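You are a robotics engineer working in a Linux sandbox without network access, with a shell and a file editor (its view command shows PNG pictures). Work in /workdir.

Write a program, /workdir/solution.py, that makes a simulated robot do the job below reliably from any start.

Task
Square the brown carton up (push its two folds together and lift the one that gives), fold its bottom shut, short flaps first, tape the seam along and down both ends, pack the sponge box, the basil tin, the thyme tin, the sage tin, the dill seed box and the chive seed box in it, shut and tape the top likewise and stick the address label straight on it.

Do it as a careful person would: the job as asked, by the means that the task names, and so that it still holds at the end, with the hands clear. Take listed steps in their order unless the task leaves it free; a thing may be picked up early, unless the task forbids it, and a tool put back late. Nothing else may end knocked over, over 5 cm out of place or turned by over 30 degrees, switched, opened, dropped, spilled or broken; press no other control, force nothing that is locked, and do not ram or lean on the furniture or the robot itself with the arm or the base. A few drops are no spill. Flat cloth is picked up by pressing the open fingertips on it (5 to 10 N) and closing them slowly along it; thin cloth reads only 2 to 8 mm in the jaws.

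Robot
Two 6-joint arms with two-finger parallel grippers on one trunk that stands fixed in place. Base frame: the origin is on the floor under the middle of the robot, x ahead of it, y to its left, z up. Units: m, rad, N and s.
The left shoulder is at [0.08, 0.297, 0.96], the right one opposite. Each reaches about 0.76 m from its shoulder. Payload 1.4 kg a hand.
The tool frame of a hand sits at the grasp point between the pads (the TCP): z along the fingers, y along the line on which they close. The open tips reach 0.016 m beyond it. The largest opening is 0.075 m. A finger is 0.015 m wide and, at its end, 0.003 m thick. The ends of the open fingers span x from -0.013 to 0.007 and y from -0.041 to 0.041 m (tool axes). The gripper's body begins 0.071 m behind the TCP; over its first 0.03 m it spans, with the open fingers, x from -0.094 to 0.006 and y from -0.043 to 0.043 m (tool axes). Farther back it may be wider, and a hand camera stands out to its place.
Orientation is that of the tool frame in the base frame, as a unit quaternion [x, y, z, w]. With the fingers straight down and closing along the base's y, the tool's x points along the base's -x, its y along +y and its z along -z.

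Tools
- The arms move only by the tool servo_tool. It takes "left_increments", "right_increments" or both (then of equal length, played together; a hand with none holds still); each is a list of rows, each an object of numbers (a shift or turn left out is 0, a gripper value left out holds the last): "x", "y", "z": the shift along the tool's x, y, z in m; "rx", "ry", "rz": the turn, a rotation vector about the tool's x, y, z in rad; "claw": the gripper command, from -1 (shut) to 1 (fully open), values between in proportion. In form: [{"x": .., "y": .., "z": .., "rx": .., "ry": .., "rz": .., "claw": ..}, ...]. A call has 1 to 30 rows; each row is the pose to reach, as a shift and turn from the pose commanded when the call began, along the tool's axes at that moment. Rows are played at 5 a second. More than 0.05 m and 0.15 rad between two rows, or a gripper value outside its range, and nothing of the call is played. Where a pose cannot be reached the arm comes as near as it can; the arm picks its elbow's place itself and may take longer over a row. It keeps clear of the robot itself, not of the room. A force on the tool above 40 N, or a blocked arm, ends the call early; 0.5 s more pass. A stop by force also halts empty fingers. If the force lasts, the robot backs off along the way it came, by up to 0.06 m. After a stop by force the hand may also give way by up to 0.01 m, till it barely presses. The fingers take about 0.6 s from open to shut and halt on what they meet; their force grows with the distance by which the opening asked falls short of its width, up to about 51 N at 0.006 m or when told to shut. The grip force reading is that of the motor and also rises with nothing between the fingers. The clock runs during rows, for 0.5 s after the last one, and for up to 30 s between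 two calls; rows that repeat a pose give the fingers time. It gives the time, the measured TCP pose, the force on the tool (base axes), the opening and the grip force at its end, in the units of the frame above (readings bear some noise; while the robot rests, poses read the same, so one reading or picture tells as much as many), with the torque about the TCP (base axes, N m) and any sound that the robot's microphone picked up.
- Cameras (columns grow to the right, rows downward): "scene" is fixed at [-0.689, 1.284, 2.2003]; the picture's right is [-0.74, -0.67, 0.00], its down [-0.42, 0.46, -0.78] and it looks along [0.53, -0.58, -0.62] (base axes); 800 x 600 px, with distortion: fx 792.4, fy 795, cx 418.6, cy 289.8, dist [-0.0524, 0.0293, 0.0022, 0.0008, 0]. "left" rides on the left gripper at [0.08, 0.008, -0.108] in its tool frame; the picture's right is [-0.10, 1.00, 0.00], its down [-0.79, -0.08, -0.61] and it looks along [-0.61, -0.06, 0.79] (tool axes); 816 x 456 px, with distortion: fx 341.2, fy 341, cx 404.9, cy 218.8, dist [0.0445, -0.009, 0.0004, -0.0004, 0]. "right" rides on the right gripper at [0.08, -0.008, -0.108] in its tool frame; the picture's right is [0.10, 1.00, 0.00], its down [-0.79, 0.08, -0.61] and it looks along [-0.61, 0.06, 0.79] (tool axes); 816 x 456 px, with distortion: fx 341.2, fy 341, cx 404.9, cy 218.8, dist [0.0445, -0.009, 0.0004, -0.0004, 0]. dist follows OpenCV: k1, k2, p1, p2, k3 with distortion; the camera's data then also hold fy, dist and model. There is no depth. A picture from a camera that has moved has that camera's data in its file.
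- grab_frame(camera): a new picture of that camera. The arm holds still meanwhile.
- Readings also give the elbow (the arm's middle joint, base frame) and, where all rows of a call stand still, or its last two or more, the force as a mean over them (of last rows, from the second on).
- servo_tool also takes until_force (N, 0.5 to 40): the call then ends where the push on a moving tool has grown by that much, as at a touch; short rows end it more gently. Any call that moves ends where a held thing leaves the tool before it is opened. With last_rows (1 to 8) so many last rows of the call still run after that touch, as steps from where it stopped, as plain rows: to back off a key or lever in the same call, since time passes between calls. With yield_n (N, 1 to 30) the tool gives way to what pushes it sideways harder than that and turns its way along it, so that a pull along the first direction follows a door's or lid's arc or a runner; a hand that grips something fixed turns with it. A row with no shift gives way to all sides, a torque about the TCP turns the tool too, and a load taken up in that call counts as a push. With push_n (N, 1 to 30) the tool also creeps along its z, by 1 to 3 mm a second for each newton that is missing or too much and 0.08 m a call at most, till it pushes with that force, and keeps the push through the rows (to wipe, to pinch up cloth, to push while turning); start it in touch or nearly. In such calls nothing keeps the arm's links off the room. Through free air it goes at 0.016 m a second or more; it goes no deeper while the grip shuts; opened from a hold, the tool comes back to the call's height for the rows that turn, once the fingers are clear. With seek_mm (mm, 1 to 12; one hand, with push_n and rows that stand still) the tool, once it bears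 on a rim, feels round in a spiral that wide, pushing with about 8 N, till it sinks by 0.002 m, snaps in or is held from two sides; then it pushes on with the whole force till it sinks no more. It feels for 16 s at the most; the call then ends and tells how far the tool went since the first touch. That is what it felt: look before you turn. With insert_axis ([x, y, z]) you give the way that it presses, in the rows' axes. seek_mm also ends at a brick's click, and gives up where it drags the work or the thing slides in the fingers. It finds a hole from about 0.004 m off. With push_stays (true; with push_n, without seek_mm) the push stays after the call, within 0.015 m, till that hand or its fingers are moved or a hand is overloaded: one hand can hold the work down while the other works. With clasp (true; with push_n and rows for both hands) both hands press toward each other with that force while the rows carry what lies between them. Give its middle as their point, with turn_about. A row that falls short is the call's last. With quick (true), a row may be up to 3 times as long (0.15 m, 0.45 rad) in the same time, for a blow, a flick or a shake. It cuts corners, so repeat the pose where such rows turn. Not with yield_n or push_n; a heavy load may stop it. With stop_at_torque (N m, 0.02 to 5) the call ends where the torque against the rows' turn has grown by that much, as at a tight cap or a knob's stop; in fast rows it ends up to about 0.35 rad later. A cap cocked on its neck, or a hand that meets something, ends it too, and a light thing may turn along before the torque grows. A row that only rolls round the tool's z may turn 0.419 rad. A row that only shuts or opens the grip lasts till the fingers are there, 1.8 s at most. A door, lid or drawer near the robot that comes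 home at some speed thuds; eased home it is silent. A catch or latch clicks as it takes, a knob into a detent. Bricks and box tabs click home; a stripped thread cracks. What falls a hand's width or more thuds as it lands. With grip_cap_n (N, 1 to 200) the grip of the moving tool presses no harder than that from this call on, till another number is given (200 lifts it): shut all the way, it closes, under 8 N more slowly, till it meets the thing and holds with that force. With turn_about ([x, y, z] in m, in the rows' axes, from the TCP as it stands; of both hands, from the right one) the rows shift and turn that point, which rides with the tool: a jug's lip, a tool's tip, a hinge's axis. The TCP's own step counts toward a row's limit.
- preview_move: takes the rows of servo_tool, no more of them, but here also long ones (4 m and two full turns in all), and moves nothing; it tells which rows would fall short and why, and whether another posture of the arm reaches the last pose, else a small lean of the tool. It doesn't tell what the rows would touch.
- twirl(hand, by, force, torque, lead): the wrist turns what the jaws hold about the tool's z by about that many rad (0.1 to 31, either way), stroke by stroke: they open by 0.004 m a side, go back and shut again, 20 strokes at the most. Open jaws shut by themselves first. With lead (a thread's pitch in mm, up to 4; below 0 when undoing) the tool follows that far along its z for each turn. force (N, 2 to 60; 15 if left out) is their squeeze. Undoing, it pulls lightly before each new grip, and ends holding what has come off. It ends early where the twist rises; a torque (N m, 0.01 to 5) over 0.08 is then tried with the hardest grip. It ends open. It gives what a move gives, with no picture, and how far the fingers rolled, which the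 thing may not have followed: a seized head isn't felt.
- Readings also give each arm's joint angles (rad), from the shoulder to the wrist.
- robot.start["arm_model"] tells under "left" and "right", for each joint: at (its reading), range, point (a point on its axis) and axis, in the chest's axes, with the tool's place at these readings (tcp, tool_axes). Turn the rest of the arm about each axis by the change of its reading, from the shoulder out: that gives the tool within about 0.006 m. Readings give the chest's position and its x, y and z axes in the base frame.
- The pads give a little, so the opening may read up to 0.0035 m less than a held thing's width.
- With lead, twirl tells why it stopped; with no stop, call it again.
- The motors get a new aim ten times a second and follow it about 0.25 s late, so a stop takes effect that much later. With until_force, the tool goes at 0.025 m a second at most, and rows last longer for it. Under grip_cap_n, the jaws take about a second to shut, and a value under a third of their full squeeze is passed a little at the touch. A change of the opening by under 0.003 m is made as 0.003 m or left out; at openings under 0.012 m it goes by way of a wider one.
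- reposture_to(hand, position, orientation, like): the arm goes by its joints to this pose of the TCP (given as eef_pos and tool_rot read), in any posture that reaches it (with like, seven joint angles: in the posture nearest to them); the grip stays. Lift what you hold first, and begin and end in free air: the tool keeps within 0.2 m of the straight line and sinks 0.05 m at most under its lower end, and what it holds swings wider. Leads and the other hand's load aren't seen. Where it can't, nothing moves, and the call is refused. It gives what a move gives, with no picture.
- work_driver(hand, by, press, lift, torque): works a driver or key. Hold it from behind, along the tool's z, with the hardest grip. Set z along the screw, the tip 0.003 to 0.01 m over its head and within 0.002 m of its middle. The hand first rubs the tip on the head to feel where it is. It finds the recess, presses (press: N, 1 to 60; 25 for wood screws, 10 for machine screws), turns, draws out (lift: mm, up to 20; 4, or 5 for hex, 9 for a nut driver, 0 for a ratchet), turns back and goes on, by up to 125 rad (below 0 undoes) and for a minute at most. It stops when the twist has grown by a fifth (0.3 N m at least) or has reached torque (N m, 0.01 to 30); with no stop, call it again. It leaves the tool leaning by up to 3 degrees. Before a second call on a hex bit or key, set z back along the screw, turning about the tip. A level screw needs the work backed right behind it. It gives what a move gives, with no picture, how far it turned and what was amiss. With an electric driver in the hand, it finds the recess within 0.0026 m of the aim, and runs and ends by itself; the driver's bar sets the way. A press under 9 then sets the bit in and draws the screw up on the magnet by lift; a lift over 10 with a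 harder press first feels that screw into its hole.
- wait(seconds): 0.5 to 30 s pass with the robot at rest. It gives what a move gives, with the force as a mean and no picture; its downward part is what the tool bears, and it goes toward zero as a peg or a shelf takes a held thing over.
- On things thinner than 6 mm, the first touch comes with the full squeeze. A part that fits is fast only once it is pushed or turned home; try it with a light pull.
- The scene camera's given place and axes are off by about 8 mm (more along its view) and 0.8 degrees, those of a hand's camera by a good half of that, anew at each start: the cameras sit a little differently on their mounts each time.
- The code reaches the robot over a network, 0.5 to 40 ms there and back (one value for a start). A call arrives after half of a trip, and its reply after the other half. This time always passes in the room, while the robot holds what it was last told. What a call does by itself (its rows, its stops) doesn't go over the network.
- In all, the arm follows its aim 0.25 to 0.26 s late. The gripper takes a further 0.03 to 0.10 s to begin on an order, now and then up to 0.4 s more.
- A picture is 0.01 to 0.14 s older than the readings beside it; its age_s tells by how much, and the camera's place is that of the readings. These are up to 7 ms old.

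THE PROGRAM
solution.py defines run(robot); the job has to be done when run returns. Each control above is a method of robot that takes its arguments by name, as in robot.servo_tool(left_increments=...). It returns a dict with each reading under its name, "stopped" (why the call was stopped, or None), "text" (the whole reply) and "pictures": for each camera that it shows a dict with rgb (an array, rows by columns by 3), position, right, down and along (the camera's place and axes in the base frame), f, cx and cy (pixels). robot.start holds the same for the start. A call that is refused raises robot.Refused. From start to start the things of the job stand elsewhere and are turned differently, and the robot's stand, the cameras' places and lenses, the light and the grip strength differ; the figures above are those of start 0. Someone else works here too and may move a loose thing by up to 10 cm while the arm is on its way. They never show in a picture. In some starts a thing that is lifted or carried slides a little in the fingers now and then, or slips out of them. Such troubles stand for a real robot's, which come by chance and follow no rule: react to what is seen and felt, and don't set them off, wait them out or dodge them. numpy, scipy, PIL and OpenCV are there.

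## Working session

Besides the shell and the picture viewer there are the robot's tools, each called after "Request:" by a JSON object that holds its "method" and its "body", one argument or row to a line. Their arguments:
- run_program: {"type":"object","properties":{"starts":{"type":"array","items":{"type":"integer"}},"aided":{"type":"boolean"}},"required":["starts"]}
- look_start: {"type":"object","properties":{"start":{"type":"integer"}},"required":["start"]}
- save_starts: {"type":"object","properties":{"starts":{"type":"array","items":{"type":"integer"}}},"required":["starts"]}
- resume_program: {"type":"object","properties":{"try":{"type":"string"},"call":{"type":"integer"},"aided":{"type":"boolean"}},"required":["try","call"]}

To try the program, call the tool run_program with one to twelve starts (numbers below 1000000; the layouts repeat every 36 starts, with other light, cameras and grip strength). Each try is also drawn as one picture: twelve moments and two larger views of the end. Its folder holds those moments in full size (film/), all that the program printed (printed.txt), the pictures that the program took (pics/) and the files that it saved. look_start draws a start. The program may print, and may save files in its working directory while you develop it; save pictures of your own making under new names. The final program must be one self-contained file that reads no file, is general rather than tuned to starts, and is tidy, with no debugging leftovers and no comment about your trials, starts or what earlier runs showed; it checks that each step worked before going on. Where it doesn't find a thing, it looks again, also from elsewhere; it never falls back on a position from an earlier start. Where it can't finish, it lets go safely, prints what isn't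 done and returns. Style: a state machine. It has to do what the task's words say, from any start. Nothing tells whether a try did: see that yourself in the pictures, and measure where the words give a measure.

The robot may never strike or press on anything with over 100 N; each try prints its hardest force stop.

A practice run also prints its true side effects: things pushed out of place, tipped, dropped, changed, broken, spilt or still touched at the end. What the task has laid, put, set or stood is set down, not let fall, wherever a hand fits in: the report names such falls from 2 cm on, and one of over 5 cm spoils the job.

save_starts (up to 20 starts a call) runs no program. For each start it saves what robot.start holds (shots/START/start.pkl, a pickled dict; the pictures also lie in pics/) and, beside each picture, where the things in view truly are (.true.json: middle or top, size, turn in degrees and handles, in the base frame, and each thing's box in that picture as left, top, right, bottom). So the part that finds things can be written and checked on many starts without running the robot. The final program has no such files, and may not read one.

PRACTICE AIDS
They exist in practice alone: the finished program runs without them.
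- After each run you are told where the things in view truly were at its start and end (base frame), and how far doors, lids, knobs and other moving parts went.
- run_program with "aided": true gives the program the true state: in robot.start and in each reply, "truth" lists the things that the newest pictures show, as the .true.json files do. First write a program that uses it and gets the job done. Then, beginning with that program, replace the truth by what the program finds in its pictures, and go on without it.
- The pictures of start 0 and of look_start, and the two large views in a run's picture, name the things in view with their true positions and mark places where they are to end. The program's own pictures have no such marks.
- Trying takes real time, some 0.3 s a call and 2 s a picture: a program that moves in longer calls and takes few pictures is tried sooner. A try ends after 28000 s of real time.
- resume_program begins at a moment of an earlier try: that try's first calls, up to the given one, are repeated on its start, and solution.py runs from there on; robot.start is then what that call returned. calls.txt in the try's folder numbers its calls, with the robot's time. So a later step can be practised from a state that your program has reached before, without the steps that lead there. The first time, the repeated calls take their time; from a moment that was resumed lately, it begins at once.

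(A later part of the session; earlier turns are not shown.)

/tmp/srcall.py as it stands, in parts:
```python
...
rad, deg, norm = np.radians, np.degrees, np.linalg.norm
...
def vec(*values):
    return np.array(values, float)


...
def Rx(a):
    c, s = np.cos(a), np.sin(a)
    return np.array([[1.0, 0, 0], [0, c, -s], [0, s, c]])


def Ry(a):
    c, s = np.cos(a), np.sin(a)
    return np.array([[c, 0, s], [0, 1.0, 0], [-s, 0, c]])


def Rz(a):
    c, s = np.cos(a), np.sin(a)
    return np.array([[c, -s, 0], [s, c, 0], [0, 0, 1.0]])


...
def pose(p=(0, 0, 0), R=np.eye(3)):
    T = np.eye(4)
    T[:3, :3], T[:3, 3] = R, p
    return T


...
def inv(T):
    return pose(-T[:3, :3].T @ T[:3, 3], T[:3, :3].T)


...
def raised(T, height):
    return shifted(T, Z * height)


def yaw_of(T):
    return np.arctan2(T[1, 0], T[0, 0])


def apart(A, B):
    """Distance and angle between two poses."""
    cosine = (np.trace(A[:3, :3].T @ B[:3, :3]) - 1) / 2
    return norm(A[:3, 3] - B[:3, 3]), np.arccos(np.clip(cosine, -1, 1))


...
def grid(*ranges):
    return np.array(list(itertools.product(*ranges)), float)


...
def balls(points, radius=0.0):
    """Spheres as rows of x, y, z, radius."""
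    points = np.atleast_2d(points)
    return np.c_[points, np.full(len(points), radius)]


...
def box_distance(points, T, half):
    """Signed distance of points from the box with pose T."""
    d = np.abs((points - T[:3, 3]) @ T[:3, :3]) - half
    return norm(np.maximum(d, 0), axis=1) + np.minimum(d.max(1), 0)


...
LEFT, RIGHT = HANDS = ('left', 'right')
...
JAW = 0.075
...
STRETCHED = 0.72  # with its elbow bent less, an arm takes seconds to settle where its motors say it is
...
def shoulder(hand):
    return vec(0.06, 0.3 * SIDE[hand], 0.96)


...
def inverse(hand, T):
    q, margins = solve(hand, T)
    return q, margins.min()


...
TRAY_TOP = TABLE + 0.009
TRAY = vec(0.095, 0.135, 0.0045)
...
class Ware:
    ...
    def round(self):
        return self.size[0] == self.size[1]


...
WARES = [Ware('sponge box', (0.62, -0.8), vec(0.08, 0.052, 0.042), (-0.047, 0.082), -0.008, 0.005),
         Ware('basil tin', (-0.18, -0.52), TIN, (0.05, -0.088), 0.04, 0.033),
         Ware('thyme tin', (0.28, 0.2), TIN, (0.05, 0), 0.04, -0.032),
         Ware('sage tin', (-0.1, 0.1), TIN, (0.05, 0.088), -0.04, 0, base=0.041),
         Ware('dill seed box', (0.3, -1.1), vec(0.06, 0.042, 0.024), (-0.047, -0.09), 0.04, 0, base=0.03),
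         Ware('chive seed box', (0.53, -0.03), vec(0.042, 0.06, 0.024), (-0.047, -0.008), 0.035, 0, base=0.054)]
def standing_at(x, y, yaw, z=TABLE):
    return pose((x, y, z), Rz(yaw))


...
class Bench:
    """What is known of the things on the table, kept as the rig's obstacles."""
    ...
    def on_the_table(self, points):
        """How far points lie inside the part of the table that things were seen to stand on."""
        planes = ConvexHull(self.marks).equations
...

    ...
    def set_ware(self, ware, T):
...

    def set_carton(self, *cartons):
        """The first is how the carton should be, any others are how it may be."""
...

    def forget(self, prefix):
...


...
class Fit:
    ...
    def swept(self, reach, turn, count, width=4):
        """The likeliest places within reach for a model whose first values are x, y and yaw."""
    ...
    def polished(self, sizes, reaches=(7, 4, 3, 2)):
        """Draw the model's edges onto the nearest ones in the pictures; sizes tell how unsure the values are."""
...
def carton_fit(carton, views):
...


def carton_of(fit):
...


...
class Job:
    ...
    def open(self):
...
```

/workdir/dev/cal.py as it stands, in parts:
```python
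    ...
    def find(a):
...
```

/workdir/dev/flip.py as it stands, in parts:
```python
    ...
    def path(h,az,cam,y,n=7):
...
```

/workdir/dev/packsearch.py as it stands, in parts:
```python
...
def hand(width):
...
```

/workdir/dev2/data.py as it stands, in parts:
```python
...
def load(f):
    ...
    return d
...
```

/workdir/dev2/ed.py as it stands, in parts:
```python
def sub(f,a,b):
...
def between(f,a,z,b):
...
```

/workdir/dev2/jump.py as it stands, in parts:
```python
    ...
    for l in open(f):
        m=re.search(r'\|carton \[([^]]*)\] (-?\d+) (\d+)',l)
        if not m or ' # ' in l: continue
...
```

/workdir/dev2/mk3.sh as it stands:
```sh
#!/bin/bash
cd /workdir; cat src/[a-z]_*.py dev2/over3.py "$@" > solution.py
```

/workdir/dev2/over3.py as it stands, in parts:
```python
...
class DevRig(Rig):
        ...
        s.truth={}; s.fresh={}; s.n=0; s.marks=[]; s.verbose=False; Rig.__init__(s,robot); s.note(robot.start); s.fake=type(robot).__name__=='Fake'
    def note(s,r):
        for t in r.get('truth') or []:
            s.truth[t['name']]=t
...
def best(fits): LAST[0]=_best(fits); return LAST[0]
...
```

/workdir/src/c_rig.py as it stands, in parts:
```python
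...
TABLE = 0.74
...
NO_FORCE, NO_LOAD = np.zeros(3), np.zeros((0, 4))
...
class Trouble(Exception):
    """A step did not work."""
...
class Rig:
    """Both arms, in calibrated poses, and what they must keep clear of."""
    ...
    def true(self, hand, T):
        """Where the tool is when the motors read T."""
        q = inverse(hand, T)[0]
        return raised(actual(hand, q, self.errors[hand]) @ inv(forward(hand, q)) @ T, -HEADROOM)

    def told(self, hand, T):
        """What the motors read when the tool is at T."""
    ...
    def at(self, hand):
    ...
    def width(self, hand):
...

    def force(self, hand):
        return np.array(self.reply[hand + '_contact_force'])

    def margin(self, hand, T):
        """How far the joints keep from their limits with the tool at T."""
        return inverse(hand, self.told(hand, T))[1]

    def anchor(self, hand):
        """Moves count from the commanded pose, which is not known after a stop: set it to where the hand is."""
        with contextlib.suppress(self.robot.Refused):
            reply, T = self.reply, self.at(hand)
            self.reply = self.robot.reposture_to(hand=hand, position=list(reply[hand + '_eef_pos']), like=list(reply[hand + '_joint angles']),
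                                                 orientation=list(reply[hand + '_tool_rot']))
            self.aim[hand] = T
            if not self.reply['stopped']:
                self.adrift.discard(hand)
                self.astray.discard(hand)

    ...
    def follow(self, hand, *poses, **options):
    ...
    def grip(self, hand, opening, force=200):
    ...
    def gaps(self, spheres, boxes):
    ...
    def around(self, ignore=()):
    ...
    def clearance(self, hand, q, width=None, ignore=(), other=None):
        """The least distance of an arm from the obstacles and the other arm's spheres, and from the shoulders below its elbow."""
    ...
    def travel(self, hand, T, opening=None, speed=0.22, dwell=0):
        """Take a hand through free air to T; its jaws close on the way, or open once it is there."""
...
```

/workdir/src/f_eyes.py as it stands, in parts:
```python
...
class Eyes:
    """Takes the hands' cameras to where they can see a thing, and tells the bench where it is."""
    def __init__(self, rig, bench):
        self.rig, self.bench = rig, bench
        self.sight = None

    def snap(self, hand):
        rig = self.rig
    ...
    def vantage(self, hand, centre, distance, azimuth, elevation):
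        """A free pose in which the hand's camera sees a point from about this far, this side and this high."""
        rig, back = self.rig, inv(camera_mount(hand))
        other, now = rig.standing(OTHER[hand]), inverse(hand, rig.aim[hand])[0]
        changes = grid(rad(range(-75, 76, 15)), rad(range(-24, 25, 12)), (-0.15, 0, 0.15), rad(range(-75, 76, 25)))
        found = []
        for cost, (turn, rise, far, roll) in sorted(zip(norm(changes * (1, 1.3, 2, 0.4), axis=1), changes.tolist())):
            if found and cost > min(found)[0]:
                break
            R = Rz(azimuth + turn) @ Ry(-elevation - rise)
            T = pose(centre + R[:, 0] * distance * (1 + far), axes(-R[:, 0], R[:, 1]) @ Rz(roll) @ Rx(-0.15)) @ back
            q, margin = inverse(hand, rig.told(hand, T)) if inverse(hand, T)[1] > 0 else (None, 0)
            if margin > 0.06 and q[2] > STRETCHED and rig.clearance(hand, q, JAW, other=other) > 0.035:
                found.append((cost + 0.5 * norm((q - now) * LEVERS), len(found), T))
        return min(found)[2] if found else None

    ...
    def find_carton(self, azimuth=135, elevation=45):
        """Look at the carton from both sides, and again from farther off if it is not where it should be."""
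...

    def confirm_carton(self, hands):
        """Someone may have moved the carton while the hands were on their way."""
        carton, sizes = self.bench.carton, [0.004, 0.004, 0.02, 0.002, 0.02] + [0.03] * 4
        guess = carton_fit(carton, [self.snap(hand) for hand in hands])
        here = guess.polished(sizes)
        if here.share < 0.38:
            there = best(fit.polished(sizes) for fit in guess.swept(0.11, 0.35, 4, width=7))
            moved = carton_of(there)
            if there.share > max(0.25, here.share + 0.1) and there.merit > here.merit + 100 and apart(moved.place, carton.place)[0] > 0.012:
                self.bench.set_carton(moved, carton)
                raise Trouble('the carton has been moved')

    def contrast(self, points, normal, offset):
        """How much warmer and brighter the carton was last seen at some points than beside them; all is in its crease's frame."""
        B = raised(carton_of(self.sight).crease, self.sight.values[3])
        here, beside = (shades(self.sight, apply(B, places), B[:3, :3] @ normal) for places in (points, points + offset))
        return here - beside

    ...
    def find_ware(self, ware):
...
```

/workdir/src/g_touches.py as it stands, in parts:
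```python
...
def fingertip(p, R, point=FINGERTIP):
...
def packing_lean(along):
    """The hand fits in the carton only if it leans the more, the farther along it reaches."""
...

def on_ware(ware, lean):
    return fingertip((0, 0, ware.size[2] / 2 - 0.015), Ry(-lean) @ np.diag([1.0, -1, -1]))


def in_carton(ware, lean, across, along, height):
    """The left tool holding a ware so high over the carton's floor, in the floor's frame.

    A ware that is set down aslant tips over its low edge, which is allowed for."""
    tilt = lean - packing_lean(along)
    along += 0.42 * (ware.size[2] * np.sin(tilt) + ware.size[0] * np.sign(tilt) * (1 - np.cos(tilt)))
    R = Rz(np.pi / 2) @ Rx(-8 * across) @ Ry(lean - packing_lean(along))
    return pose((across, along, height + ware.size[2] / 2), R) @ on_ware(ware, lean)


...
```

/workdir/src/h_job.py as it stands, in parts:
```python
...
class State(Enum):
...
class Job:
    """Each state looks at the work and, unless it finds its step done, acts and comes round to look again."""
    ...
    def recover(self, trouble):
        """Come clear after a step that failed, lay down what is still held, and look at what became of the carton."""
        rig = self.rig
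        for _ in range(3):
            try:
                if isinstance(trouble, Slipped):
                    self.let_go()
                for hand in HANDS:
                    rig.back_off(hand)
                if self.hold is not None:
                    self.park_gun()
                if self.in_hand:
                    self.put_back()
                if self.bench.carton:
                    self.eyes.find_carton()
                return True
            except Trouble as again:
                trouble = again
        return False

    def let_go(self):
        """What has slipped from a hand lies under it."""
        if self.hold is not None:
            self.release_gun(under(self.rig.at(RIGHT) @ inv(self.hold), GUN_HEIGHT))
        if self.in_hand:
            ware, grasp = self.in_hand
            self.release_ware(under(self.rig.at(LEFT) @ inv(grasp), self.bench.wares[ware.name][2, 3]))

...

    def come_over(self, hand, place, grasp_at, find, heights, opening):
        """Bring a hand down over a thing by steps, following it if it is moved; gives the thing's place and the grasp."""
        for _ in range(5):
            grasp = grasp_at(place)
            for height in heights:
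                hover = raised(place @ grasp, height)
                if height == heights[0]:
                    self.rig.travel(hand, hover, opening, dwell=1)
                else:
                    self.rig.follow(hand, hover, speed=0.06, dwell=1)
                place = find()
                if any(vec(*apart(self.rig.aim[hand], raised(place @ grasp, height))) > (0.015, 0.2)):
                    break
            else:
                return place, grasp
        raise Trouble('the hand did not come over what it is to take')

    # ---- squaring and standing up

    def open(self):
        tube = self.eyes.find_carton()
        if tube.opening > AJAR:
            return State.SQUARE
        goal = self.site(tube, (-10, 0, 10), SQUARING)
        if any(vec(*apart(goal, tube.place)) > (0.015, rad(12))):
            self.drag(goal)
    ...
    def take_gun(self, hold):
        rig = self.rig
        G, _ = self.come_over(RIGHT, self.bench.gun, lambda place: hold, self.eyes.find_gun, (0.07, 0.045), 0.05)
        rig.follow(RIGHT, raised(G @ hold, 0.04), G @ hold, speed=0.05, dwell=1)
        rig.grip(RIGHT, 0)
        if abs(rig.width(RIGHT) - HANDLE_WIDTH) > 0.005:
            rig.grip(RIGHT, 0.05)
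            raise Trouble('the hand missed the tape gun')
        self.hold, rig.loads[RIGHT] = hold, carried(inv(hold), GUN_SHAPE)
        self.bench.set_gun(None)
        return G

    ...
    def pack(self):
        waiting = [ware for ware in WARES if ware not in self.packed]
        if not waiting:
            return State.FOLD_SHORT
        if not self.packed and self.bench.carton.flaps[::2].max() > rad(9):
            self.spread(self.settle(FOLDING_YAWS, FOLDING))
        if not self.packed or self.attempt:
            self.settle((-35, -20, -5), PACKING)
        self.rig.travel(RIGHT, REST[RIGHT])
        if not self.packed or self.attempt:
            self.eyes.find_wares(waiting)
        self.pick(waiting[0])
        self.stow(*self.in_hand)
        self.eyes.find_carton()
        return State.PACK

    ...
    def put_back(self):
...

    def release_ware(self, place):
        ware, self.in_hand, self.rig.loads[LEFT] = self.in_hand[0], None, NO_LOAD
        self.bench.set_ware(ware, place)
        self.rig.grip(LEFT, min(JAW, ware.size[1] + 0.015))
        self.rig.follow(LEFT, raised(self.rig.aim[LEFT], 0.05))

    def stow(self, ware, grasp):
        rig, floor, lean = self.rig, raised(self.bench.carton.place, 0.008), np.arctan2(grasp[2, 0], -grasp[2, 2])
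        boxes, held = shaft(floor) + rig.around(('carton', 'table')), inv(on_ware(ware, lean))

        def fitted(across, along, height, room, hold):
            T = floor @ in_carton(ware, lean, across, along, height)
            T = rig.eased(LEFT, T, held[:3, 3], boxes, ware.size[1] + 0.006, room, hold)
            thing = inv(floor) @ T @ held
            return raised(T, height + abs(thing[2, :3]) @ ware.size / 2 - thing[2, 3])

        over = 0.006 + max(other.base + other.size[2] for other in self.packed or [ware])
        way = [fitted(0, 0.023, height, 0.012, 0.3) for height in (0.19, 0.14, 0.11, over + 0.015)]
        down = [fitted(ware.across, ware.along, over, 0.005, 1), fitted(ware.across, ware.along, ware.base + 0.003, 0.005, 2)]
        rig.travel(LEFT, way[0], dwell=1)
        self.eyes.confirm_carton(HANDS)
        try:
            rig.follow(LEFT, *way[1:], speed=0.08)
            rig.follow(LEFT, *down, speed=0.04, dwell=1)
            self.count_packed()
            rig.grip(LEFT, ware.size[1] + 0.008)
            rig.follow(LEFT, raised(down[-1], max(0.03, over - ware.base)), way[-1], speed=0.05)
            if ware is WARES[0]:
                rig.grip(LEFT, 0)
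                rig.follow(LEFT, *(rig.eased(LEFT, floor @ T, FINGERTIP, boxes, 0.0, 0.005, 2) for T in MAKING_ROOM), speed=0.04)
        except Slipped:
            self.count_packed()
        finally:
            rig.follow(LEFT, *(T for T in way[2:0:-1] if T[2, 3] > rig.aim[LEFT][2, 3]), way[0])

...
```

```bash
cd /workdir; cat dev2/data.py; cat dev2/py; ls shots | tr '\n' ' '; grep -c "has been moved" runs/{098,099,10,11}*/log.txt | grep -v ":0"; cat > /tmp/e1.py <<'EOF'
from data import *
import glob,pickle
for f in sorted(glob.glob('/workdir/runs/112_start39/look*_ware.pkl'))[:28]:
    d=pickle.load(open(f,'rb')); print(round(d['clock']),d['args'][0][:5],[round(v['q'][2],2) for v in d['views']],end='; ')
EOF
dev2/py /tmp/e1.py
```

```text
"""offline access to recorded looks"""
import sys,glob,pickle,os,importlib,time
os.environ.setdefault('OMP_NUM_THREADS','1'); os.environ.setdefault('OPENBLAS_NUM_THREADS','1')
sys.path.insert(0,'/workdir'); sys.path.insert(0,'/workdir/dev')
src=''.join(open(f).read() for f in sorted(glob.glob('/workdir/src/[a-z]_*.py')))
open('/tmp/srcall.py','w').write(src); exec(compile(src,'/tmp/srcall.py','exec'),globals())
np.set_printoptions(precision=4,suppress=True,linewidth=200)
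def thaw(d):
    v=View(dict(rgb=cv2.imdecode(d['png'],1),f=d['lens'][0,0],fy=d['lens'][1,1],cx=d['lens'][0,2],cy=d['lens'][1,2],dist=d['dist']),d['hand'],d['q'],np.zeros(15),d['opening'],d['other_arm']); v.pose=d['pose']; return v
def files(run,kind='*'): return sorted(glob.glob(f'/workdir/runs/{run}*/look*_{kind}.pkl'))
def load(f):
    d=pickle.load(open(f,'rb')); d['views']=[thaw(v) for v in d['views']]; d['name']=f.split('/')[-2].replace('start','')+':'+f.split('look')[-1][:3]
    if int(d['name'][:3])<92:
        dz=-1e-3*DZ.get(start_of(d),-4)
        for v in d['views']: v.pose=raised(v.pose,dz)
        d['at']={h:raised(T,dz) for h,T in d['at'].items()}
        if 'marks' in d: d['marks']=d['marks']+Z*dz
    return d
DZ={16:-4.2,18:-2.2,19:-2.4,3:-7.1,2:-2.6,5:-4.3,7:-4.5,0:-3.5}
def cart(c): return Carton(c[0],Lie[c[1]],c[2],c[3])
def bright(im,g=0.7): return (255*(im/255.)**g).astype('uint8')
def show(ims,cols=2,scale=1.0):
    ims=[cv2.resize(i,None,fx=scale,fy=scale,interpolation=cv2.INTER_AREA) for i in ims]; h=max(i.shape[0] for i in ims); w=max(i.shape[1] for i in ims); cols=min(cols,len(ims))
    W=np.zeros((h*((len(ims)+cols-1)//cols),w*cols,3),'uint8')
    for k,i in enumerate(ims): W[k//cols*h:k//cols*h+i.shape[0],k%cols*w:k%cols*w+i.shape[1]]=i if i.ndim==3 else i[...,None]
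    cv2.imwrite('/tmp/m.png',W[...,::-1])
def ortho(v,z=TABLE,x=(0.15,0.85),y=(-0.8,0.75),res=0.002):
    xs=np.arange(x[1],x[0],-res); ys=np.arange(y[1],y[0],-res); P=np.stack([*np.meshgrid(xs,ys,indexing='ij'),np.full((len(xs),len(ys)),z)],-1)
    return cv2.remap(v.rgb,v.project(P).astype('float32'),None,cv2.INTER_LINEAR)
def start_of(d): return int(d['name'].split('_')[1].split(':')[0])
def station_of(start):
    from lay import layout
    L=layout(start)['address label']; return standing_at(*L['centre'][:2],rad(L['yaw']+90),GUN_HEIGHT)@pose((0.005,0.137,0))
def cvals(c): return np.r_[c.place[:2,3],yaw_of(c.place),0,c.opening,c.flaps]
def overlay(fit,k,edges=False,crop=True,zoom=1):
    v=fit.views[k]; im=bright(v.rgb).copy(); im[~v.free]//=2
    if edges: im[v.edge_distance.min(0)==0]=(0,0,255)
    px,n,b,l=in_picture(v,fit.points[:,fit.seen[k]]); ev=lookup(v.evidence(1.3),b,px); ok=lookup(v.free[None],0,px)
    im=cv2.resize(im,None,fx=zoom,fy=zoom,interpolation=cv2.INTER_CUBIC)
    for p,e in zip(px[ok],ev[ok]): cv2.circle(im,tuple((((p+.5)*zoom-.5)*8).round().astype(int)),8,(0,255,0) if e>30 else (255,0,0),-1,cv2.LINE_AA,3)
    if crop and ok.any():
        lo=np.maximum(px[ok].min(0)*zoom-15,0).astype(int); hi=(px[ok].max(0)*zoom+15).astype(int); im=im[lo[1]:hi[1],lo[0]:hi[0]]
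    return np.ascontiguousarray(im)
SIZES=np.r_[0.01,0.01,0.05,0.002,0.03,[0.1]*4]
import hashlib,inspect
_sharp=sharp_edges; _key=hashlib.md5(src[src.index('def edge_filter'):src.index('class View')].encode()).hexdigest()[:6]; os.makedirs('/tmp/ec',exist_ok=True)
def sharp_edges(rgb):
    f='/tmp/ec/'+_key+hashlib.md5(rgb[::7,::7].tobytes()).hexdigest()[:16]+'.png'
    if not os.path.exists(f): cv2.imwrite(f+'t.png',sum(e.astype('uint16')<<k for k,e in enumerate(_sharp(rgb)))); os.rename(f+'t.png',f)
    m=cv2.imread(f,-1); return [(m>>k)&1>0 for k in range(BINS)]
def cfit(c,views): return Fit(functools.partial(carton_shape,c.lie),cvals(c),views)
def ware_truth(d,w):
    t=d['truth'].get(w.name); return t and standing_at(*t['centre'][:2],rad(t['yaw']+90*(w.name[0]=='c')),t['centre'][2])
def surveys():
    seen={}
    for r in ('082','084','085','086','088','091'):
        for f in files(r,'survey'): seen[f.split('start')[1].split('/')[0]+('' if r!='091' else 'b')]=f
    return list(seen.values())
#!/bin/bash
rm -f /tmp/m.png; export OMP_NUM_THREADS=1 OPENBLAS_NUM_THREADS=1; PYTHONPATH=/workdir/dev2:$PYTHONPATH exec python "$@"
0 1 10 11 12 13 14 15 16 17 18 19 2 3 4 5 6 7 8 9 runs/100_start3/log.txt:6
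runs/105_start7/log.txt:1
runs/107_start14/log.txt:1
runs/112_start39/log.txt:1
1115 spong [np.float64(0.66)]; 1119 spong [np.float64(0.73)]; 1185 basil [np.float64(1.35)]; 1187 basil [np.float64(1.38)]; 1225 basil [np.float64(1.33)]; 1227 basil [np.float64(1.37)]; 1287 thyme [np.float64(1.14)]; 1298 thyme [np.float64(1.18), np.float64(2.29)]; 1313 thyme [np.float64(1.14), np.float64(2.3)]; 1321 thyme [np.float64(1.14)]; 1333 thyme [np.float64(1.18), np.float64(2.29)]; 1340 thyme [np.float64(1.15)]; 1342 thyme [np.float64(1.19)]; 1401 sage  [np.float64(0.67)]; 1406 sage  [np.float64(0.81)]; 1408 sage  [np.float64(0.92)]; 1480 sage  [np.float64(0.71)]; 1482 sage  [np.float64(0.74)]; 1542 dill  [np.float64(0.38)]; 1547 dill  [np.float64(0.46)]; 1615 chive [np.float64(0.45)]; 1636 chive [np.float64(0.46), np.float64(1.48), np.float64(1.24)]; 1648 chive [np.float64(0.42)]; 1655 chive [np.float64(0.41), np.float64(1.46)]; 1660 chive [np.float64(0.45)]; 1662 chive [np.float64(0.46)]; 1667 chive [np.float64(0.44)]; 1725 chive [np.float64(0.44)]; 
```

```bash
cd /workdir; cat dev2/cf.py; cat src/a_geometry.py | sed -n 1,137p
```

```text
from data import *
for f in [f for r in sys.argv[1:] for f in files(r,'confirm')]:
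    d=load(f); c=cart(d['guesses'][0]); sizes=[0.004, 0.004, 0.02, 0.002, 0.02] + [0.03] * 4
    g=carton_fit(c,d['views']); here=g.polished(sizes)
    if here.share<0.25:
        there=best(fit.polished(sizes) for fit in g.swept(0.11,0.35,4,width=7)); m=carton_of(there)
        print(d['name'],round(d['clock']),c.lie.name,deg(c.flaps).round(),'here %.2f %.0f there %.2f %.0f'%(here.share,here.merit,there.share,there.merit),(apart(m.place,c.place)[0]*1e3).round(),round(deg(apart(m.place,c.place)[1])), 'ALARM'*bool(there.share > max(0.25, here.share + 0.1) and there.merit > here.merit + 100 and apart(m.place, c.place)[0] > 0.012))
"""Square up a carton, tape its bottom, pack it, tape its top and label it."""
import contextlib
import copy
import functools
import itertools
import re
from collections import Counter
from dataclasses import dataclass, field, replace
from enum import Enum

import cv2
import numpy as np
from scipy.linalg import block_diag
from scipy.ndimage import maximum_filter
from scipy.optimize import least_squares
from scipy.spatial import ConvexHull
from scipy.spatial.distance import cdist
from scipy.spatial.transform import Rotation

# ------------------------------------------------------------------ geometry

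rad, deg, norm = np.radians, np.degrees, np.linalg.norm
X, Y, Z = np.eye(3)


def vec(*values):
    return np.array(values, float)


def unit(v):
    return np.asarray(v, float) / norm(v)


def wrap(angle, period=2 * np.pi):
    return (angle + period / 2) % period - period / 2


def rot(v):
    return Rotation.from_rotvec(v).as_matrix()


def rotvec(R):
    return Rotation.from_matrix(R).as_rotvec()


def Rx(a):
    c, s = np.cos(a), np.sin(a)
    return np.array([[1.0, 0, 0], [0, c, -s], [0, s, c]])


def Ry(a):
    c, s = np.cos(a), np.sin(a)
    return np.array([[c, 0, s], [0, 1.0, 0], [-s, 0, c]])


def Rz(a):
    c, s = np.cos(a), np.sin(a)
    return np.array([[c, -s, 0], [s, c, 0], [0, 0, 1.0]])


def axes(z, x):
    """The orientation with this z axis whose x axis is nearest to x."""
    z = unit(z)
    x = unit(np.asarray(x, float) - z * np.dot(z, x))
    return np.column_stack([x, np.cross(z, x), z])


def pose(p=(0, 0, 0), R=np.eye(3)):
    T = np.eye(4)
    T[:3, :3], T[:3, 3] = R, p
    return T


def nudge(x):
    """The pose given by a shift and a rotation vector."""
    return pose(x[:3], rot(x[3:6]))


def inv(T):
    return pose(-T[:3, :3].T @ T[:3, 3], T[:3, :3].T)


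def apply(T, points):
    return np.asarray(points, float) @ T[:3, :3].T + T[:3, 3]


def shifted(T, d):
    return pose(T[:3, 3] + d, T[:3, :3])


def raised(T, height):
    return shifted(T, Z * height)


def yaw_of(T):
    return np.arctan2(T[1, 0], T[0, 0])


def apart(A, B):
    """Distance and angle between two poses."""
    cosine = (np.trace(A[:3, :3].T @ B[:3, :3]) - 1) / 2
    return norm(A[:3, 3] - B[:3, 3]), np.arccos(np.clip(cosine, -1, 1))


def blend(A, B, t):
    turn = rotvec(A[:3, :3].T @ B[:3, :3])
    return pose(A[:3, 3] + (B[:3, 3] - A[:3, 3]) * t, A[:3, :3] @ rot(turn * t))


def grid(*ranges):
    return np.array(list(itertools.product(*ranges)), float)


def corners(half):
    return grid(*((-h, h) if h else [0] for h in half))


def balls(points, radius=0.0):
    """Spheres as rows of x, y, z, radius."""
    points = np.atleast_2d(points)
    return np.c_[points, np.full(len(points), radius)]


def carried(T, spheres):
    return np.c_[apply(T, spheres[:, :3]), spheres[:, 3]]


def between(spheres, others):
    return (cdist(spheres[:, :3], others[:, :3]) - spheres[:, 3:] - others[:, 3]).min()


def box_distance(points, T, half):
    """Signed distance of points from the box with pose T."""
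    d = np.abs((points - T[:3, 3]) @ T[:3, :3]) - half
    return norm(np.maximum(d, 0), axis=1) + np.minimum(d.max(1), 0)
```

```bash
cd /workdir; for r in 105_start7 107_start14 100_start3; do echo $r; grep -B3 -A6 -m1 "has been moved" runs/$r/log.txt | sed -E 's/\|(gun|label) \[[^]]*\] -?[0-9]+ [0-9]+//g; s/\|carton //; s/w0//g; s/, /,/g; s/ (l|r|f|b)(B|W|T)-?[0-9]+//g' | cut -c1-150 | grep -v " look:"; done; sed -i 's/here.share<0.25/here.share<0.42/' dev2/cf.py; dev2/py dev2/cf.py 112 | cut -c1-120 | awk '{print}' | tail -60
```

```text
105_start7
339.1 open_up:1935 [0.418,0.096,0.742] -87 0  l[395,205,791]F[-3,0,1] r[314,-77,966]F[0,1,-1]w75
342.2 open_up:1935 [0.418,0.096,0.742] -87 0   l[395,205,791]F[-2,0,2] r[417,-191,798]F[-6,-1,1]
342.2 # confirm n2 share 0.00 cpu 2  TROUBLE
342.2 # TROUBLE the carton has been moved
345.9 back_off:536 [0.418,0.096,0.742] -87 0   l[389,217,827]F[0,-1,-3] r[417,-191,797]F[-5,0,0]
363.3 # carton n4 share 0.62 cpu 6 TUBE [0.415 0.096] yaw 3 open 3 [-0.  0.  0.  0.] dz 0 vs guess [80,51,4] ERR [-3,0,0]  2 [0. 0. 0. 0.] 
107_start14
1452.7 fold_long:2088 [0.432,0.186,0.792] -92 90 l[306,278,959]F[0,0,-1]w74 r[253,196,860]F[-1,0,2]
1459.2 fold_long:2088 [0.432,0.186,0.792] -92 90 l[467,189,900]F[-5,-2,1] r[253,195,860]F[0,-1,2]
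1459.2 # confirm n2 share 0.00 cpu 2  TROUBLE
1459.2 # TROUBLE the carton has been moved
1462.5 back_off:536 [0.432,0.186,0.792] -92 90  l[468,191,932]F[4,0,-1] r[253,195,859]F[0,-1,2]
1463.7 back_off:536 [0.432,0.186,0.792] -92 90  l[493,194,958]F[-4,-1,-2] r[253,195,859]F[0,-1,1]
1465.0 back_off:536 [0.432,0.186,0.792] -92 90  l[493,194,958]F[-5,-2,0] r[235,181,890]F[2,5,-2]
1478.3 # carton n2 share 0.56 cpu 4 UPRIGHT [0.354 0.188] yaw -2 open 87 [-1. 96. 60. 93.] dz 1 vs guess [-3,-32,0] ERR [-1,3,0]  87 [ 1. 98. 53. 94.]
100_start3
2241.3 fold_flap:2048 [0.518,-0.024,0.792] -76 90  l[534,-21,875]F[-5,2,0] r[325,-53,858]F[-1,-2,2]
2244.4 fold_flap:2048 [0.518,-0.024,0.792] -76 90  l[533,-19,898]F[9,-3,0] r[325,-52,857]F[-2,-2,1]
2244.4 # confirm n2 share 0.00 cpu 2  TROUBLE
2244.4 # TROUBLE the carton has been moved
2250.3 back_off:536 [0.518,-0.024,0.792] -76 90  l[534,20,902]F[0,0,-1] r[325,-52,857]F[-2,-1,0]
2253.8 back_off:536 [0.518,-0.024,0.792] -76 90  l[564,49,911]F[-2,0,1] r[325,-52,857]F[-1,-1,1]
2255.3 back_off:536 [0.518,-0.024,0.792] -76 90  l[564,49,911]F[-1,0,1] r[286,-52,864]F[1,0,-1]
2272.1 # carton n2 share 0.53 cpu 5 UPRIGHT [ 0.44  -0.046] yaw 14 open 88 [-1. 79. 15. 95.] dz 2 vs guess [-7,3,0] ERR [-4,0,0]  88 [ 2. 79. 10. 95.]
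112_11:005 242 TUBE [-0. -0.  0. -0.] here 0.36 328 there 0.36 328 1.0 0 
112_11:007 296 TUBE [-0. -0.  0.  0.] here 0.38 470 there 0.38 470 2.0 0 
112_11:013 454 BOTTOM_UP [-5. -1.  2. -0.] here 0.33 954 there 0.33 954 2.0 0 
112_11:015 509 BOTTOM_UP [-3. 95.  1. 94.] here 0.39 444 there 0.39 444 1.0 0 
112_11:022 637 BOTTOM_UP [55. 95. 55. 94.] here 0.16 -17 there 0.18 67 14.0 2 
112_11:030 824 BOTTOM_UP [90. 90. 90. 90.] here 0.38 797 there 0.39 967 5.0 1 
112_11:035 913 ON_SIDE [0. 0. 0. 0.] here 0.29 227 there 0.29 227 1.0 0 
112_11:037 955 ON_SIDE [0. 0. 0. 0.] here 0.30 246 there 0.30 246 2.0 0 
112_11:039 994 ON_SIDE [0. 0. 0. 0.] here 0.23 113 there 0.23 113 1.0 0 
112_11:041 1035 UPRIGHT [-4. -1.  4.  0.] here 0.39 492 there 0.39 492 2.0 0 
112_11:046 1101 UPRIGHT [-3.  1.  4. -1.] here 0.36 205 there 0.14 -44 68.0 1 
112_11:054 1207 UPRIGHT [-2.  0.  2.  1.] here 0.37 224 there 0.15 -40 100.0 15 
112_11:058 1265 UPRIGHT [-0.  1.  3.  1.] here 0.36 211 there 0.15 -46 90.0 15 
112_11:062 1329 UPRIGHT [-1. -0.  6.  0.] here 0.28 117 there 0.15 -35 88.0 8 
112_11:066 1387 UPRIGHT [-2. -0.  4.  1.] here 0.34 190 there 0.13 -78 108.0 0 
112_11:070 1444 UPRIGHT [-2.  0.  5. -0.] here 0.33 153 there 0.12 -70 102.0 18 
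112_11:072 1492 UPRIGHT [-1.  0.  3.  0.] here 0.40 745 there 0.37 764 8.0 0 
112_11:074 1534 UPRIGHT [-4. -1.  4.  0.] here 0.31 803 there 0.31 803 3.0 0 
112_11:076 1592 UPRIGHT [-4. 93.  1. 92.] here 0.39 709 there 0.43 809 5.0 1 
112_11:082 1753 UPRIGHT [55. 93. 55. 92.] here 0.30 421 there 0.30 421 2.0 0 
112_11:086 1818 UPRIGHT [55. 93. 54. 92.] here 0.40 450 there 0.40 450 2.0 1 
112_11:090 1941 UPRIGHT [90. 90. 90. 90.] here 0.29 515 there 0.26 363 5.0 1 
112_12:013 466 BOTTOM_UP [-3. -0.  1. -0.] here 0.39 1297 there 0.39 1297 2.0 0 
112_12:024 706 BOTTOM_UP [54. 95. 52. 94.] here 0.32 534 there 0.32 534 2.0 1 
112_12:037 989 ON_SIDE [0. 0. 0. 0.] here 0.35 314 there 0.35 314 2.0 0 
112_12:048 1169 UPRIGHT [-2. -1.  5.  0.] here 0.36 337 there 0.37 373 55.0 1 
112_12:064 1385 UPRIGHT [-2. -1.  3.  1.] here 0.39 424 there 0.39 424 1.0 0 
112_12:068 1441 UPRIGHT [-2. -1.  5. -0.] here 0.35 314 there 0.35 314 2.0 0 
112_12:074 1562 UPRIGHT [-3. -0.  1. -1.] here 0.38 1167 there 0.38 1167 2.0 0 
112_12:080 1730 UPRIGHT [54. 94. 51. 93.] here 0.30 461 there 0.30 461 1.0 1 
112_37:009 375 BOTTOM_UP [-3.  1.  2. -3.] here 0.36 1144 there 0.36 1144 2.0 0 
112_37:018 585 BOTTOM_UP [54. 93. 49. 95.] here 0.38 728 there 0.38 728 2.0 0 
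112_37:031 870 ON_SIDE [0. 0. 0. 0.] here 0.30 201 there 0.30 201 1.0 0 
112_37:054 1221 UPRIGHT [-3.  0.  2. -1.] here 0.38 402 there 0.38 402 3.0 0 
112_37:064 1401 UPRIGHT [-2.  1. -1. -1.] here 0.40 1338 there 0.40 1338 2.0 0 
112_37:070 1569 UPRIGHT [53. 96. 51. 92.] here 0.36 600 there 0.36 600 2.0 0 
112_39:005 235 TUBE [ 0. -0.  0. -0.] here 0.38 349 there 0.38 349 2.0 0 
112_39:011 407 BOTTOM_UP [-3. -0.  3. -2.] here 0.41 1036 there 0.41 1036 1.0 0 
112_39:013 446 BOTTOM_UP [-4.  0.  1. -2.] here 0.36 1105 there 0.36 1105 1.0 0 
112_39:015 502 BOTTOM_UP [-5. 95.  1. 92.] here 0.14 -46 there 0.32 276 10.0 3 
112_39:024 669 BOTTOM_UP [53. 95. 54. 92.] here 0.29 415 there 0.29 415 2.0 1 
112_39:032 880 BOTTOM_UP [90. 90. 90. 90.] here 0.29 535 there 0.29 535 1.0 1 
112_39:037 971 ON_SIDE [0. 0. 0. 0.] here 0.34 270 there 0.25 124 7.0 3 
112_39:039 1011 ON_SIDE [0. 0. 0. 0.] here 0.31 198 there 0.31 198 7.0 1 
112_39:041 1052 UPRIGHT [-5.  0.  3.  0.] here 0.40 446 there 0.33 329 3.0 2 
112_39:046 1136 UPRIGHT [-3. -1.  5. -1.] here 0.30 129 there 0.30 129 1.0 0 
112_39:068 1422 UPRIGHT [-4. -0.  5.  0.] here 0.35 179 there 0.50 322 48.0 0 ALARM
112_39:073 1498 UPRIGHT [2. 2. 8. 2.] here 0.22 55 there 0.17 6 44.0 1 
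112_39:077 1566 UPRIGHT [-4. -1.  6.  0.] here 0.17 7 there 0.23 94 96.0 7 
112_7:022 632 BOTTOM_UP [54. 91. 54. 91.] here 0.32 527 there 0.32 527 1.0 1 
112_7:035 903 ON_SIDE [0. 0. 0. 0.] here 0.34 311 there 0.34 311 2.0 0 
112_7:055 1190 UPRIGHT [-2.  1.  6.  0.] here 0.35 333 there 0.35 333 1.0 0 
112_7:059 1244 UPRIGHT [-1.  1.  5. -0.] here 0.30 247 there 0.30 247 1.0 0 
112_7:069 1422 UPRIGHT [-4.  1.  1. -1.] here 0.40 1256 there 0.40 1256 1.0 0 
112_7:075 1585 UPRIGHT [53. 92. 54. 91.] here 0.33 512 there 0.33 512 1.0 1 
```

```bash
cd /workdir; grep -n "\.margin(\|\.force(" src/*.py; python3 - <<'EOF'
import sys; sys.path.insert(0,'dev2')
from ed import *
between('src/c_rig.py','''    def force(self, hand):''','''    def anchor(''','''    def margin(self, hand, T):
        """How far the joints keep from their limits, and the elbow from being stretched, with the tool at T."""
        q, margin = inverse(hand, T)
        if margin > 0:
            q, margin = inverse(hand, self.told(hand, T))
        return min(margin, q[2] - STRETCHED)

''')
sub('src/f_eyes.py','''            q, margin = inverse(hand, rig.told(hand, T)) if inverse(hand, T)[1] > 0 else (None, 0)
            if margin > 0.06 and q[2] > STRETCHED and rig.clearance(hand, q, JAW, other=other) > 0.035:
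''','''            q = inverse(hand, T)[0]
            if rig.margin(hand, T) > 0.05 and rig.clearance(hand, q, JAW, other=other) > 0.035:
''')
sub('src/f_eyes.py','''        self.sight = None

''','''        self.sight, self.doubted = None, pose()

''')
between('src/f_eyes.py','''    def confirm_carton''','''    def contrast''','''    def confirm_carton(self, hands):
        """Someone may have moved the carton while the hands were on their way; a place that stood such a doubt is trusted."""
        carton, sizes = self.bench.carton, [0.004, 0.004, 0.02, 0.002, 0.02] + [0.03] * 4
        guess = carton_fit(carton, [self.snap(hand) for hand in hands])
        here = guess.polished(sizes)
        if here.share < 0.3 and apart(carton.place, self.doubted)[0] > 0.01:
            there = best(fit.polished(sizes) for fit in guess.swept(0.11, 0.35, 4, width=7))
            moved = carton_of(there)
            if there.share > max(0.25, here.share + 0.1) and there.merit > here.merit + 100 and apart(moved.place, carton.place)[0] > 0.012:
                self.bench.set_carton(moved, carton)
                self.doubted = carton.place
                raise Trouble('the carton seems to have been moved')

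''')
between('src/g_touches.py','''def on_ware(ware, lean):''','''def in_carton''','''def on_ware(ware, lean, tilt=0.0):
    return fingertip((0, 0, ware.size[2] / 2 - 0.015), Rx(tilt) @ Ry(-lean) @ np.diag([1.0, -1, -1]))


@dataclass
class Grasp:
    """The left tool in a ware's frame, how it leans, how wide the ware is in its jaws, and how much it is to be avoided."""
    tool: np.ndarray
    lean: float
    width: float
    cost: float

    @property
    def opening(self):
        return min(JAW, self.width + 0.022)


def grasps(ware, stowing):
    """The ways to take a ware by its top, either to stow it or merely to move it. The lower it is, the less the jaws may tilt."""
    ideal = packing_lean(ware.along) if stowing else 0
    turns = range(0, 360, 45 if ware.round else 180 if stowing or ware.size[0] > JAW else 90)
    leans = (-25, -15, -8, 0, 8) if stowing else (-40, -32, -24, -12, 0)
    tilts = 10 * (ware.size[2] - 0.008) * np.linspace(-1, 1, 5)
    return [Grasp(pose(R=Rz(rad(turn))) @ on_ware(ware, ideal + rad(lean), tilt), ideal + rad(lean),
                  ware.size[int(turn % 180 == 0)], 0.3 * abs(rad(lean)) + 0.8 * abs(tilt))
            for turn, lean, tilt in grid(turns, leans, tilts)]


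''')
between('src/h_job.py','''    def come_over''','''    # ---- squaring''','''    def come_over(self, hand, place, grasp, opening, find, heights):
        """Bring a hand down over a thing by steps, following it if it is moved a little; gives the thing's place."""
        for _ in range(4):
            start = place
            for height in heights:
                hover = raised(place @ grasp, height)
                if height == heights[0]:
                    self.rig.travel(hand, hover, opening, dwell=1)
                else:
                    self.rig.follow(hand, hover, speed=0.06, dwell=1)
                place = find()
                if any(vec(*apart(self.rig.aim[hand], raised(place @ grasp, height))) > (0.015, 0.2)):
                    break
            else:
                return place
            if any(vec(*apart(start, place)) > (0.03, 0.3)):
                raise Trouble('what the hand is to take has been moved')
        raise Trouble('the hand did not come over what it is to take')

''')
sub('src/h_job.py','''        G, _ = self.come_over(RIGHT, self.bench.gun, lambda place: hold, self.eyes.find_gun, (0.07, 0.045), 0.05)
''','''        G = self.come_over(RIGHT, self.bench.gun, hold, 0.05, self.eyes.find_gun, (0.07, 0.045))
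''')
between('src/h_job.py','''        self.pick(waiting[0])
''','''    def release_ware''','''        ware = waiting[0]
        grasp, easy = self.choose(ware, grasps(ware, stowing=True))
        if easy or self.attempt > 4:
            self.pick(ware, grasp)
            self.stow(ware, grasp.lean)
            self.eyes.find_carton()
        else:
            self.pick(ware, self.choose(ware, grasps(ware, stowing=False))[0])
            self.put_ware(self.free_spot())
        return State.PACK

    def choose(self, ware, ways):
        """The best of some grasps, and whether it is within easy reach and leaves the fingers room."""
        def judged(grasp):
            T = self.bench.wares[ware.name] @ grasp.tool
            q = inverse(LEFT, T)[0]
            margin = min(self.rig.margin(LEFT, raised(T, height)) for height in (0, 0.06))
            room = self.rig.clearance(LEFT, q, grasp.opening, ('table', 'tray', ware.name))
            return 3 * min(margin, 0.15) + 40 * min(room, 0.012) - 0.02 * abs(q[5]) - grasp.cost, grasp, min(margin, room) > 0

        return max(map(judged, ways), key=lambda verdict: (verdict[2], verdict[0]))[1:]

    def pick(self, ware, grasp):
        """Take a ware by its top with the left hand."""
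        rig = self.rig
        place = self.come_over(LEFT, self.bench.wares[ware.name], grasp.tool, grasp.opening, lambda: self.eyes.find_ware(ware), (0.06, 0.03))
        T = place @ grasp.tool
        rig.follow(LEFT, raised(T, 0.027), T, speed=0.05, dwell=1)
        rig.grip(LEFT, 0, force=15)
        if abs(rig.width(LEFT) - grasp.width) > 0.005:
            rig.grip(LEFT, grasp.opening)
            raise Trouble(f'the hand missed the {ware.name}')
        self.in_hand, rig.loads[LEFT] = (ware, grasp), balls(inv(grasp.tool)[:3, 3], ware.size[2] / 2 + 0.005)
        self.bench.forget(ware.name)
        rig.follow(LEFT, raised(T, 0.06))

    def free_spot(self):
        """Where the ware in the hand can be set down within easy reach, clear of all else and of the tray's rim."""
        rig, bench, (ware, grasp) = self.rig, self.bench, self.in_hand
        things, radius = rig.around(('table', 'tray')), norm(ware.size[:2]) / 2

        def judged(spot):
            rim = box_distance(spot[None], bench.tray, TRAY + Z)[0]
            place = standing_at(*spot[:2], yaw_of(bench.wares[ware.name]), (TRAY_TOP if rim < 0 else TABLE) + ware.size[2] / 2)
            T, ball = place @ grasp.tool, balls(place[:3, 3], radius)
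            rooms = np.minimum([rig.gaps(ball, things)[0], abs(rim) - radius + 0.025, bench.on_the_table(ball) + 0.03,
                                0.1 * rig.margin(LEFT, T), 0.48 - norm((spot - shoulder(LEFT))[:2]),
                                rig.clearance(LEFT, inverse(LEFT, T)[0], grasp.opening, ('table', 'tray'))], 0.025)
            return rooms.min() + rooms.mean() - 0.01 * apart(T, rig.aim[LEFT])[0], place

        return max(map(judged, grid(np.arange(0.3, 0.53, 0.02), np.arange(-0.08, 0.58, 0.02), [TABLE])), key=lambda verdict: verdict[0])[1]

    def put_ware(self, place):
        T = place @ self.in_hand[1].tool
        self.rig.travel(LEFT, raised(T, 0.06))
        self.rig.follow(LEFT, raised(T, 0.002), speed=0.05, dwell=1)
        self.release_ware(place)

''')
between('src/h_job.py','''    def release_ware''','''        boxes, held =''','''    def release_ware(self, place):
        (ware, grasp), self.in_hand, self.rig.loads[LEFT] = self.in_hand, None, NO_LOAD
        self.bench.set_ware(ware, place)
        self.rig.grip(LEFT, grasp.opening)
        self.rig.follow(LEFT, raised(self.rig.aim[LEFT], 0.05))

    def stow(self, ware, lean):
        rig, floor = self.rig, raised(self.bench.carton.place, 0.008)
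''')
sub('src/h_job.py','''                    self.put_back()''','''                    self.put_ware(self.bench.wares[self.in_hand[0].name])''')
sub('src/h_job.py','''self.rig.at(LEFT) @ inv(grasp), self''','''self.rig.at(LEFT) @ inv(grasp.tool), self''')
sub('dev2/over3.py','''    def note(s,r):''','''    def force(s,h): return np.array(s.reply[h+'_contact_force'])
    def note(s,r):''')
EOF
cat dev/lay.py | head -30; cat > /tmp/e2.py <<'EOF'
from data import *
from lay import layout
class R: start=dict(left_eef_pos=[.3,.25,1.02],left_tool_rot=[0,1,0,0],right_eef_pos=[.3,-.25,1.02],right_tool_rot=[0,1,0,0],left_gripper_width=.075,right_gripper_width=.075)
for f in sorted(glob.glob('/workdir/runs/1[01]*/marks3.pkl')):
    ms=[m for m in pickle.load(open(f,'rb')) if m['tag']=='PACK' and m['packed']==1]
    if not ms or int(f.split('/')[-2][:3])<105: continue
    m=ms[0]; g=Rig(R); b=Bench(g); job=Job(g,b,Eyes(g,b)); g.errors=m['rig']['errors']; g.obstacles.update(m['obstacles']); b.__dict__.update(m['bench']); b.set_ware(WARES[0],b.wares['sponge box']); o=[]; t0=time.time()
    for w in WARES:
        gr,easy=job.choose(w,grasps(w,True)); T=b.wares[w.name]@gr.tool
        s=f"{w.name[:3]} r{norm((T[:2,3]-shoulder(LEFT)[:2]))*1e3:.0f} l{deg(gr.lean-packing_lean(w.along)):.0f} t{deg(np.arcsin(gr.tool[2,1])):.0f} e{inverse(LEFT,g.told(LEFT,raised(T,.06)))[0][2]:.2f}"
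        if not easy:
            gr,e2=job.choose(w,grasps(w,False)); job.in_hand=(w,gr); b.forget(w.name); g.aim[LEFT]=b.wares[w.name]@gr.tool; s+=f" FETCH {e2} l{deg(gr.lean):.0f} w{gr.width} ->{job.free_spot()[:3,3].round(3)}"
        o.append(s); b.forget(w.name)
    print(f.split('/')[-2],' | '.join(o),round(time.time()-t0))
EOF
dev2/py /tmp/e2.py
```

```text
import json,pickle,numpy as np
def layout(s):
    d={}
    for c in ('scene','left','right'):
        for t in json.load(open(f'/workdir/shots/{s}/pics/000_{c}.true.json'))['things']: d[t['name']]=t
    return d
if __name__=='__main__':
    for n,t in layout(13).items(): print({k:v for k,v in t.items() if k!='box'})
    print(pickle.load(open('/workdir/dev/posters.pkl','rb')).__class__)
105_start10 spo r431 l0 t0 e0.92 | bas r441 l0 t0 e1.47 | thy r468 l0 t0 e1.01 | sag r510 l8 t0 e0.87 | dil r348 l0 t0 e1.58 | chi r379 l0 t0 e1.56 1
107_start13 spo r399 l0 t0 e1.08 | bas r362 l0 t0 e1.22 | thy r316 l0 t0 e1.95 | sag r301 l0 t0 e1.79 | dil r445 l-8 t0 e1.08 | chi r416 l0 t0 e1.37 1
107_start14 spo r521 l0 t0 e0.90 | bas r337 l0 t0 e1.96 | thy r424 l0 t0 e1.50 | sag r516 l0 t0 e0.86 | dil r352 l0 t0 e1.83 | chi r431 l0 t0 e1.12 1
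107_start15 spo r496 l-25 t0 e1.10 | bas r375 l0 t0 e1.65 | thy r383 l0 t0 e1.60 | sag r412 l0 t-14 e1.23 | dil r471 l-15 t0 e1.07 | chi r480 l0 t0 e1.07 1
107_start17 spo r321 l8 t0 e2.28 | bas r457 l0 t0 e1.14 | thy r366 l0 t0 e1.79 | sag r283 l0 t0 e1.98 | dil r484 l0 t0 e0.93 | chi r407 l0 t0 e1.29 1
107_start3 spo r528 l-25 t0 e0.62 FETCH True l-24 w0.052 ->[ 0.34  -0.08   0.761] | bas r467 l0 t0 e1.33 | thy r439 l0 t0 e1.13 | sag r430 l-8 t-14 e1.04 | dil r555 l-25 t9 e0.56 FETCH True l-32 w0.042 ->[0.5   0.4   0.761] | chi r535 l8 t9 e0.84 2
108_start16 spo r324 l0 t0 e1.84 | bas r515 l0 t0 e0.96 | thy r432 l0 t0 e1.26 | sag r360 l0 t0 e1.44 | dil r490 l0 t0 e1.00 | chi r411 l0 t0 e1.04 1
108_start18 spo r399 l0 t0 e1.25 | bas r453 l-8 t0 e1.29 | thy r458 l0 t0 e1.19 | sag r464 l0 t0 e0.94 | dil r355 l0 t0 e1.58 | chi r366 l0 t0 e1.77 1
108_start19 spo r293 l0 t0 e2.17 | bas r459 l0 t0 e1.05 | thy r367 l0 t0 e1.69 | sag r282 l0 t0 e1.89 | dil r465 l0 t0 e1.06 | chi r384 l0 t0 e1.30 1
108_start3 spo r528 l-25 t0 e0.61 FETCH True l-24 w0.052 ->[0.4   0.32  0.761] | bas r465 l0 t0 e1.34 | thy r439 l0 t0 e1.14 | sag r430 l-8 t-7 e1.06 | dil r556 l-25 t9 e0.52 FETCH True l-32 w0.042 ->[0.5   0.4   0.761] | chi r537 l8 t9 e0.79 2
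108_start9 spo r400 l-8 t-10 e1.29 | bas r494 l8 t0 e0.94 | thy r490 l0 t0 e0.91 | sag r504 l0 t0 e0.89 | dil r398 l0 t-9 e1.24 FETCH True l-40 w0.06 ->[0.52  0.24  0.761] | chi r391 l0 t0 e1.64 2
112_start11 spo r511 l8 t0 e0.89 | bas r327 l0 t0 e1.89 | thy r414 l0 t0 e1.46 | sag r499 l-25 t0 e1.26 | dil r348 l0 t0 e1.76 | chi r427 l0 t0 e1.02 1
112_start12 spo r549 l0 t10 e0.84 | bas r369 l0 t0 e1.74 | thy r457 l0 t0 e1.15 | sag r544 l-25 t0 e0.84 | dil r382 l0 t0 e1.62 | chi r460 l-8 t0 e1.00 1
112_start37 spo r320 l0 t0 e1.91 | bas r499 l-8 t7 e1.06 | thy r412 l0 t0 e1.32 | sag r328 l0 t0 e1.57 | dil r493 l0 t5 e0.93 | chi r413 l0 t0 e0.90 1
112_start39 spo r527 l-25 t0 e0.62 FETCH True l-24 w0.052 ->[0.4   0.32  0.761] | bas r465 l0 t0 e1.34 | thy r439 l0 t0 e1.14 | sag r430 l-8 t-7 e1.06 | dil r553 l-25 t9 e0.58 FETCH True l-32 w0.042 ->[0.5   0.4   0.761] | chi r536 l8 t9 e0.81 2
112_start7 spo r468 l-8 t0 e0.91 | bas r273 l0 t0 e1.94 | thy r350 l0 t0 e1.80 | sag r439 l0 t0 e1.12 | dil r327 l0 t0 e1.75 | chi r389 l0 t0 e1.35 1
```

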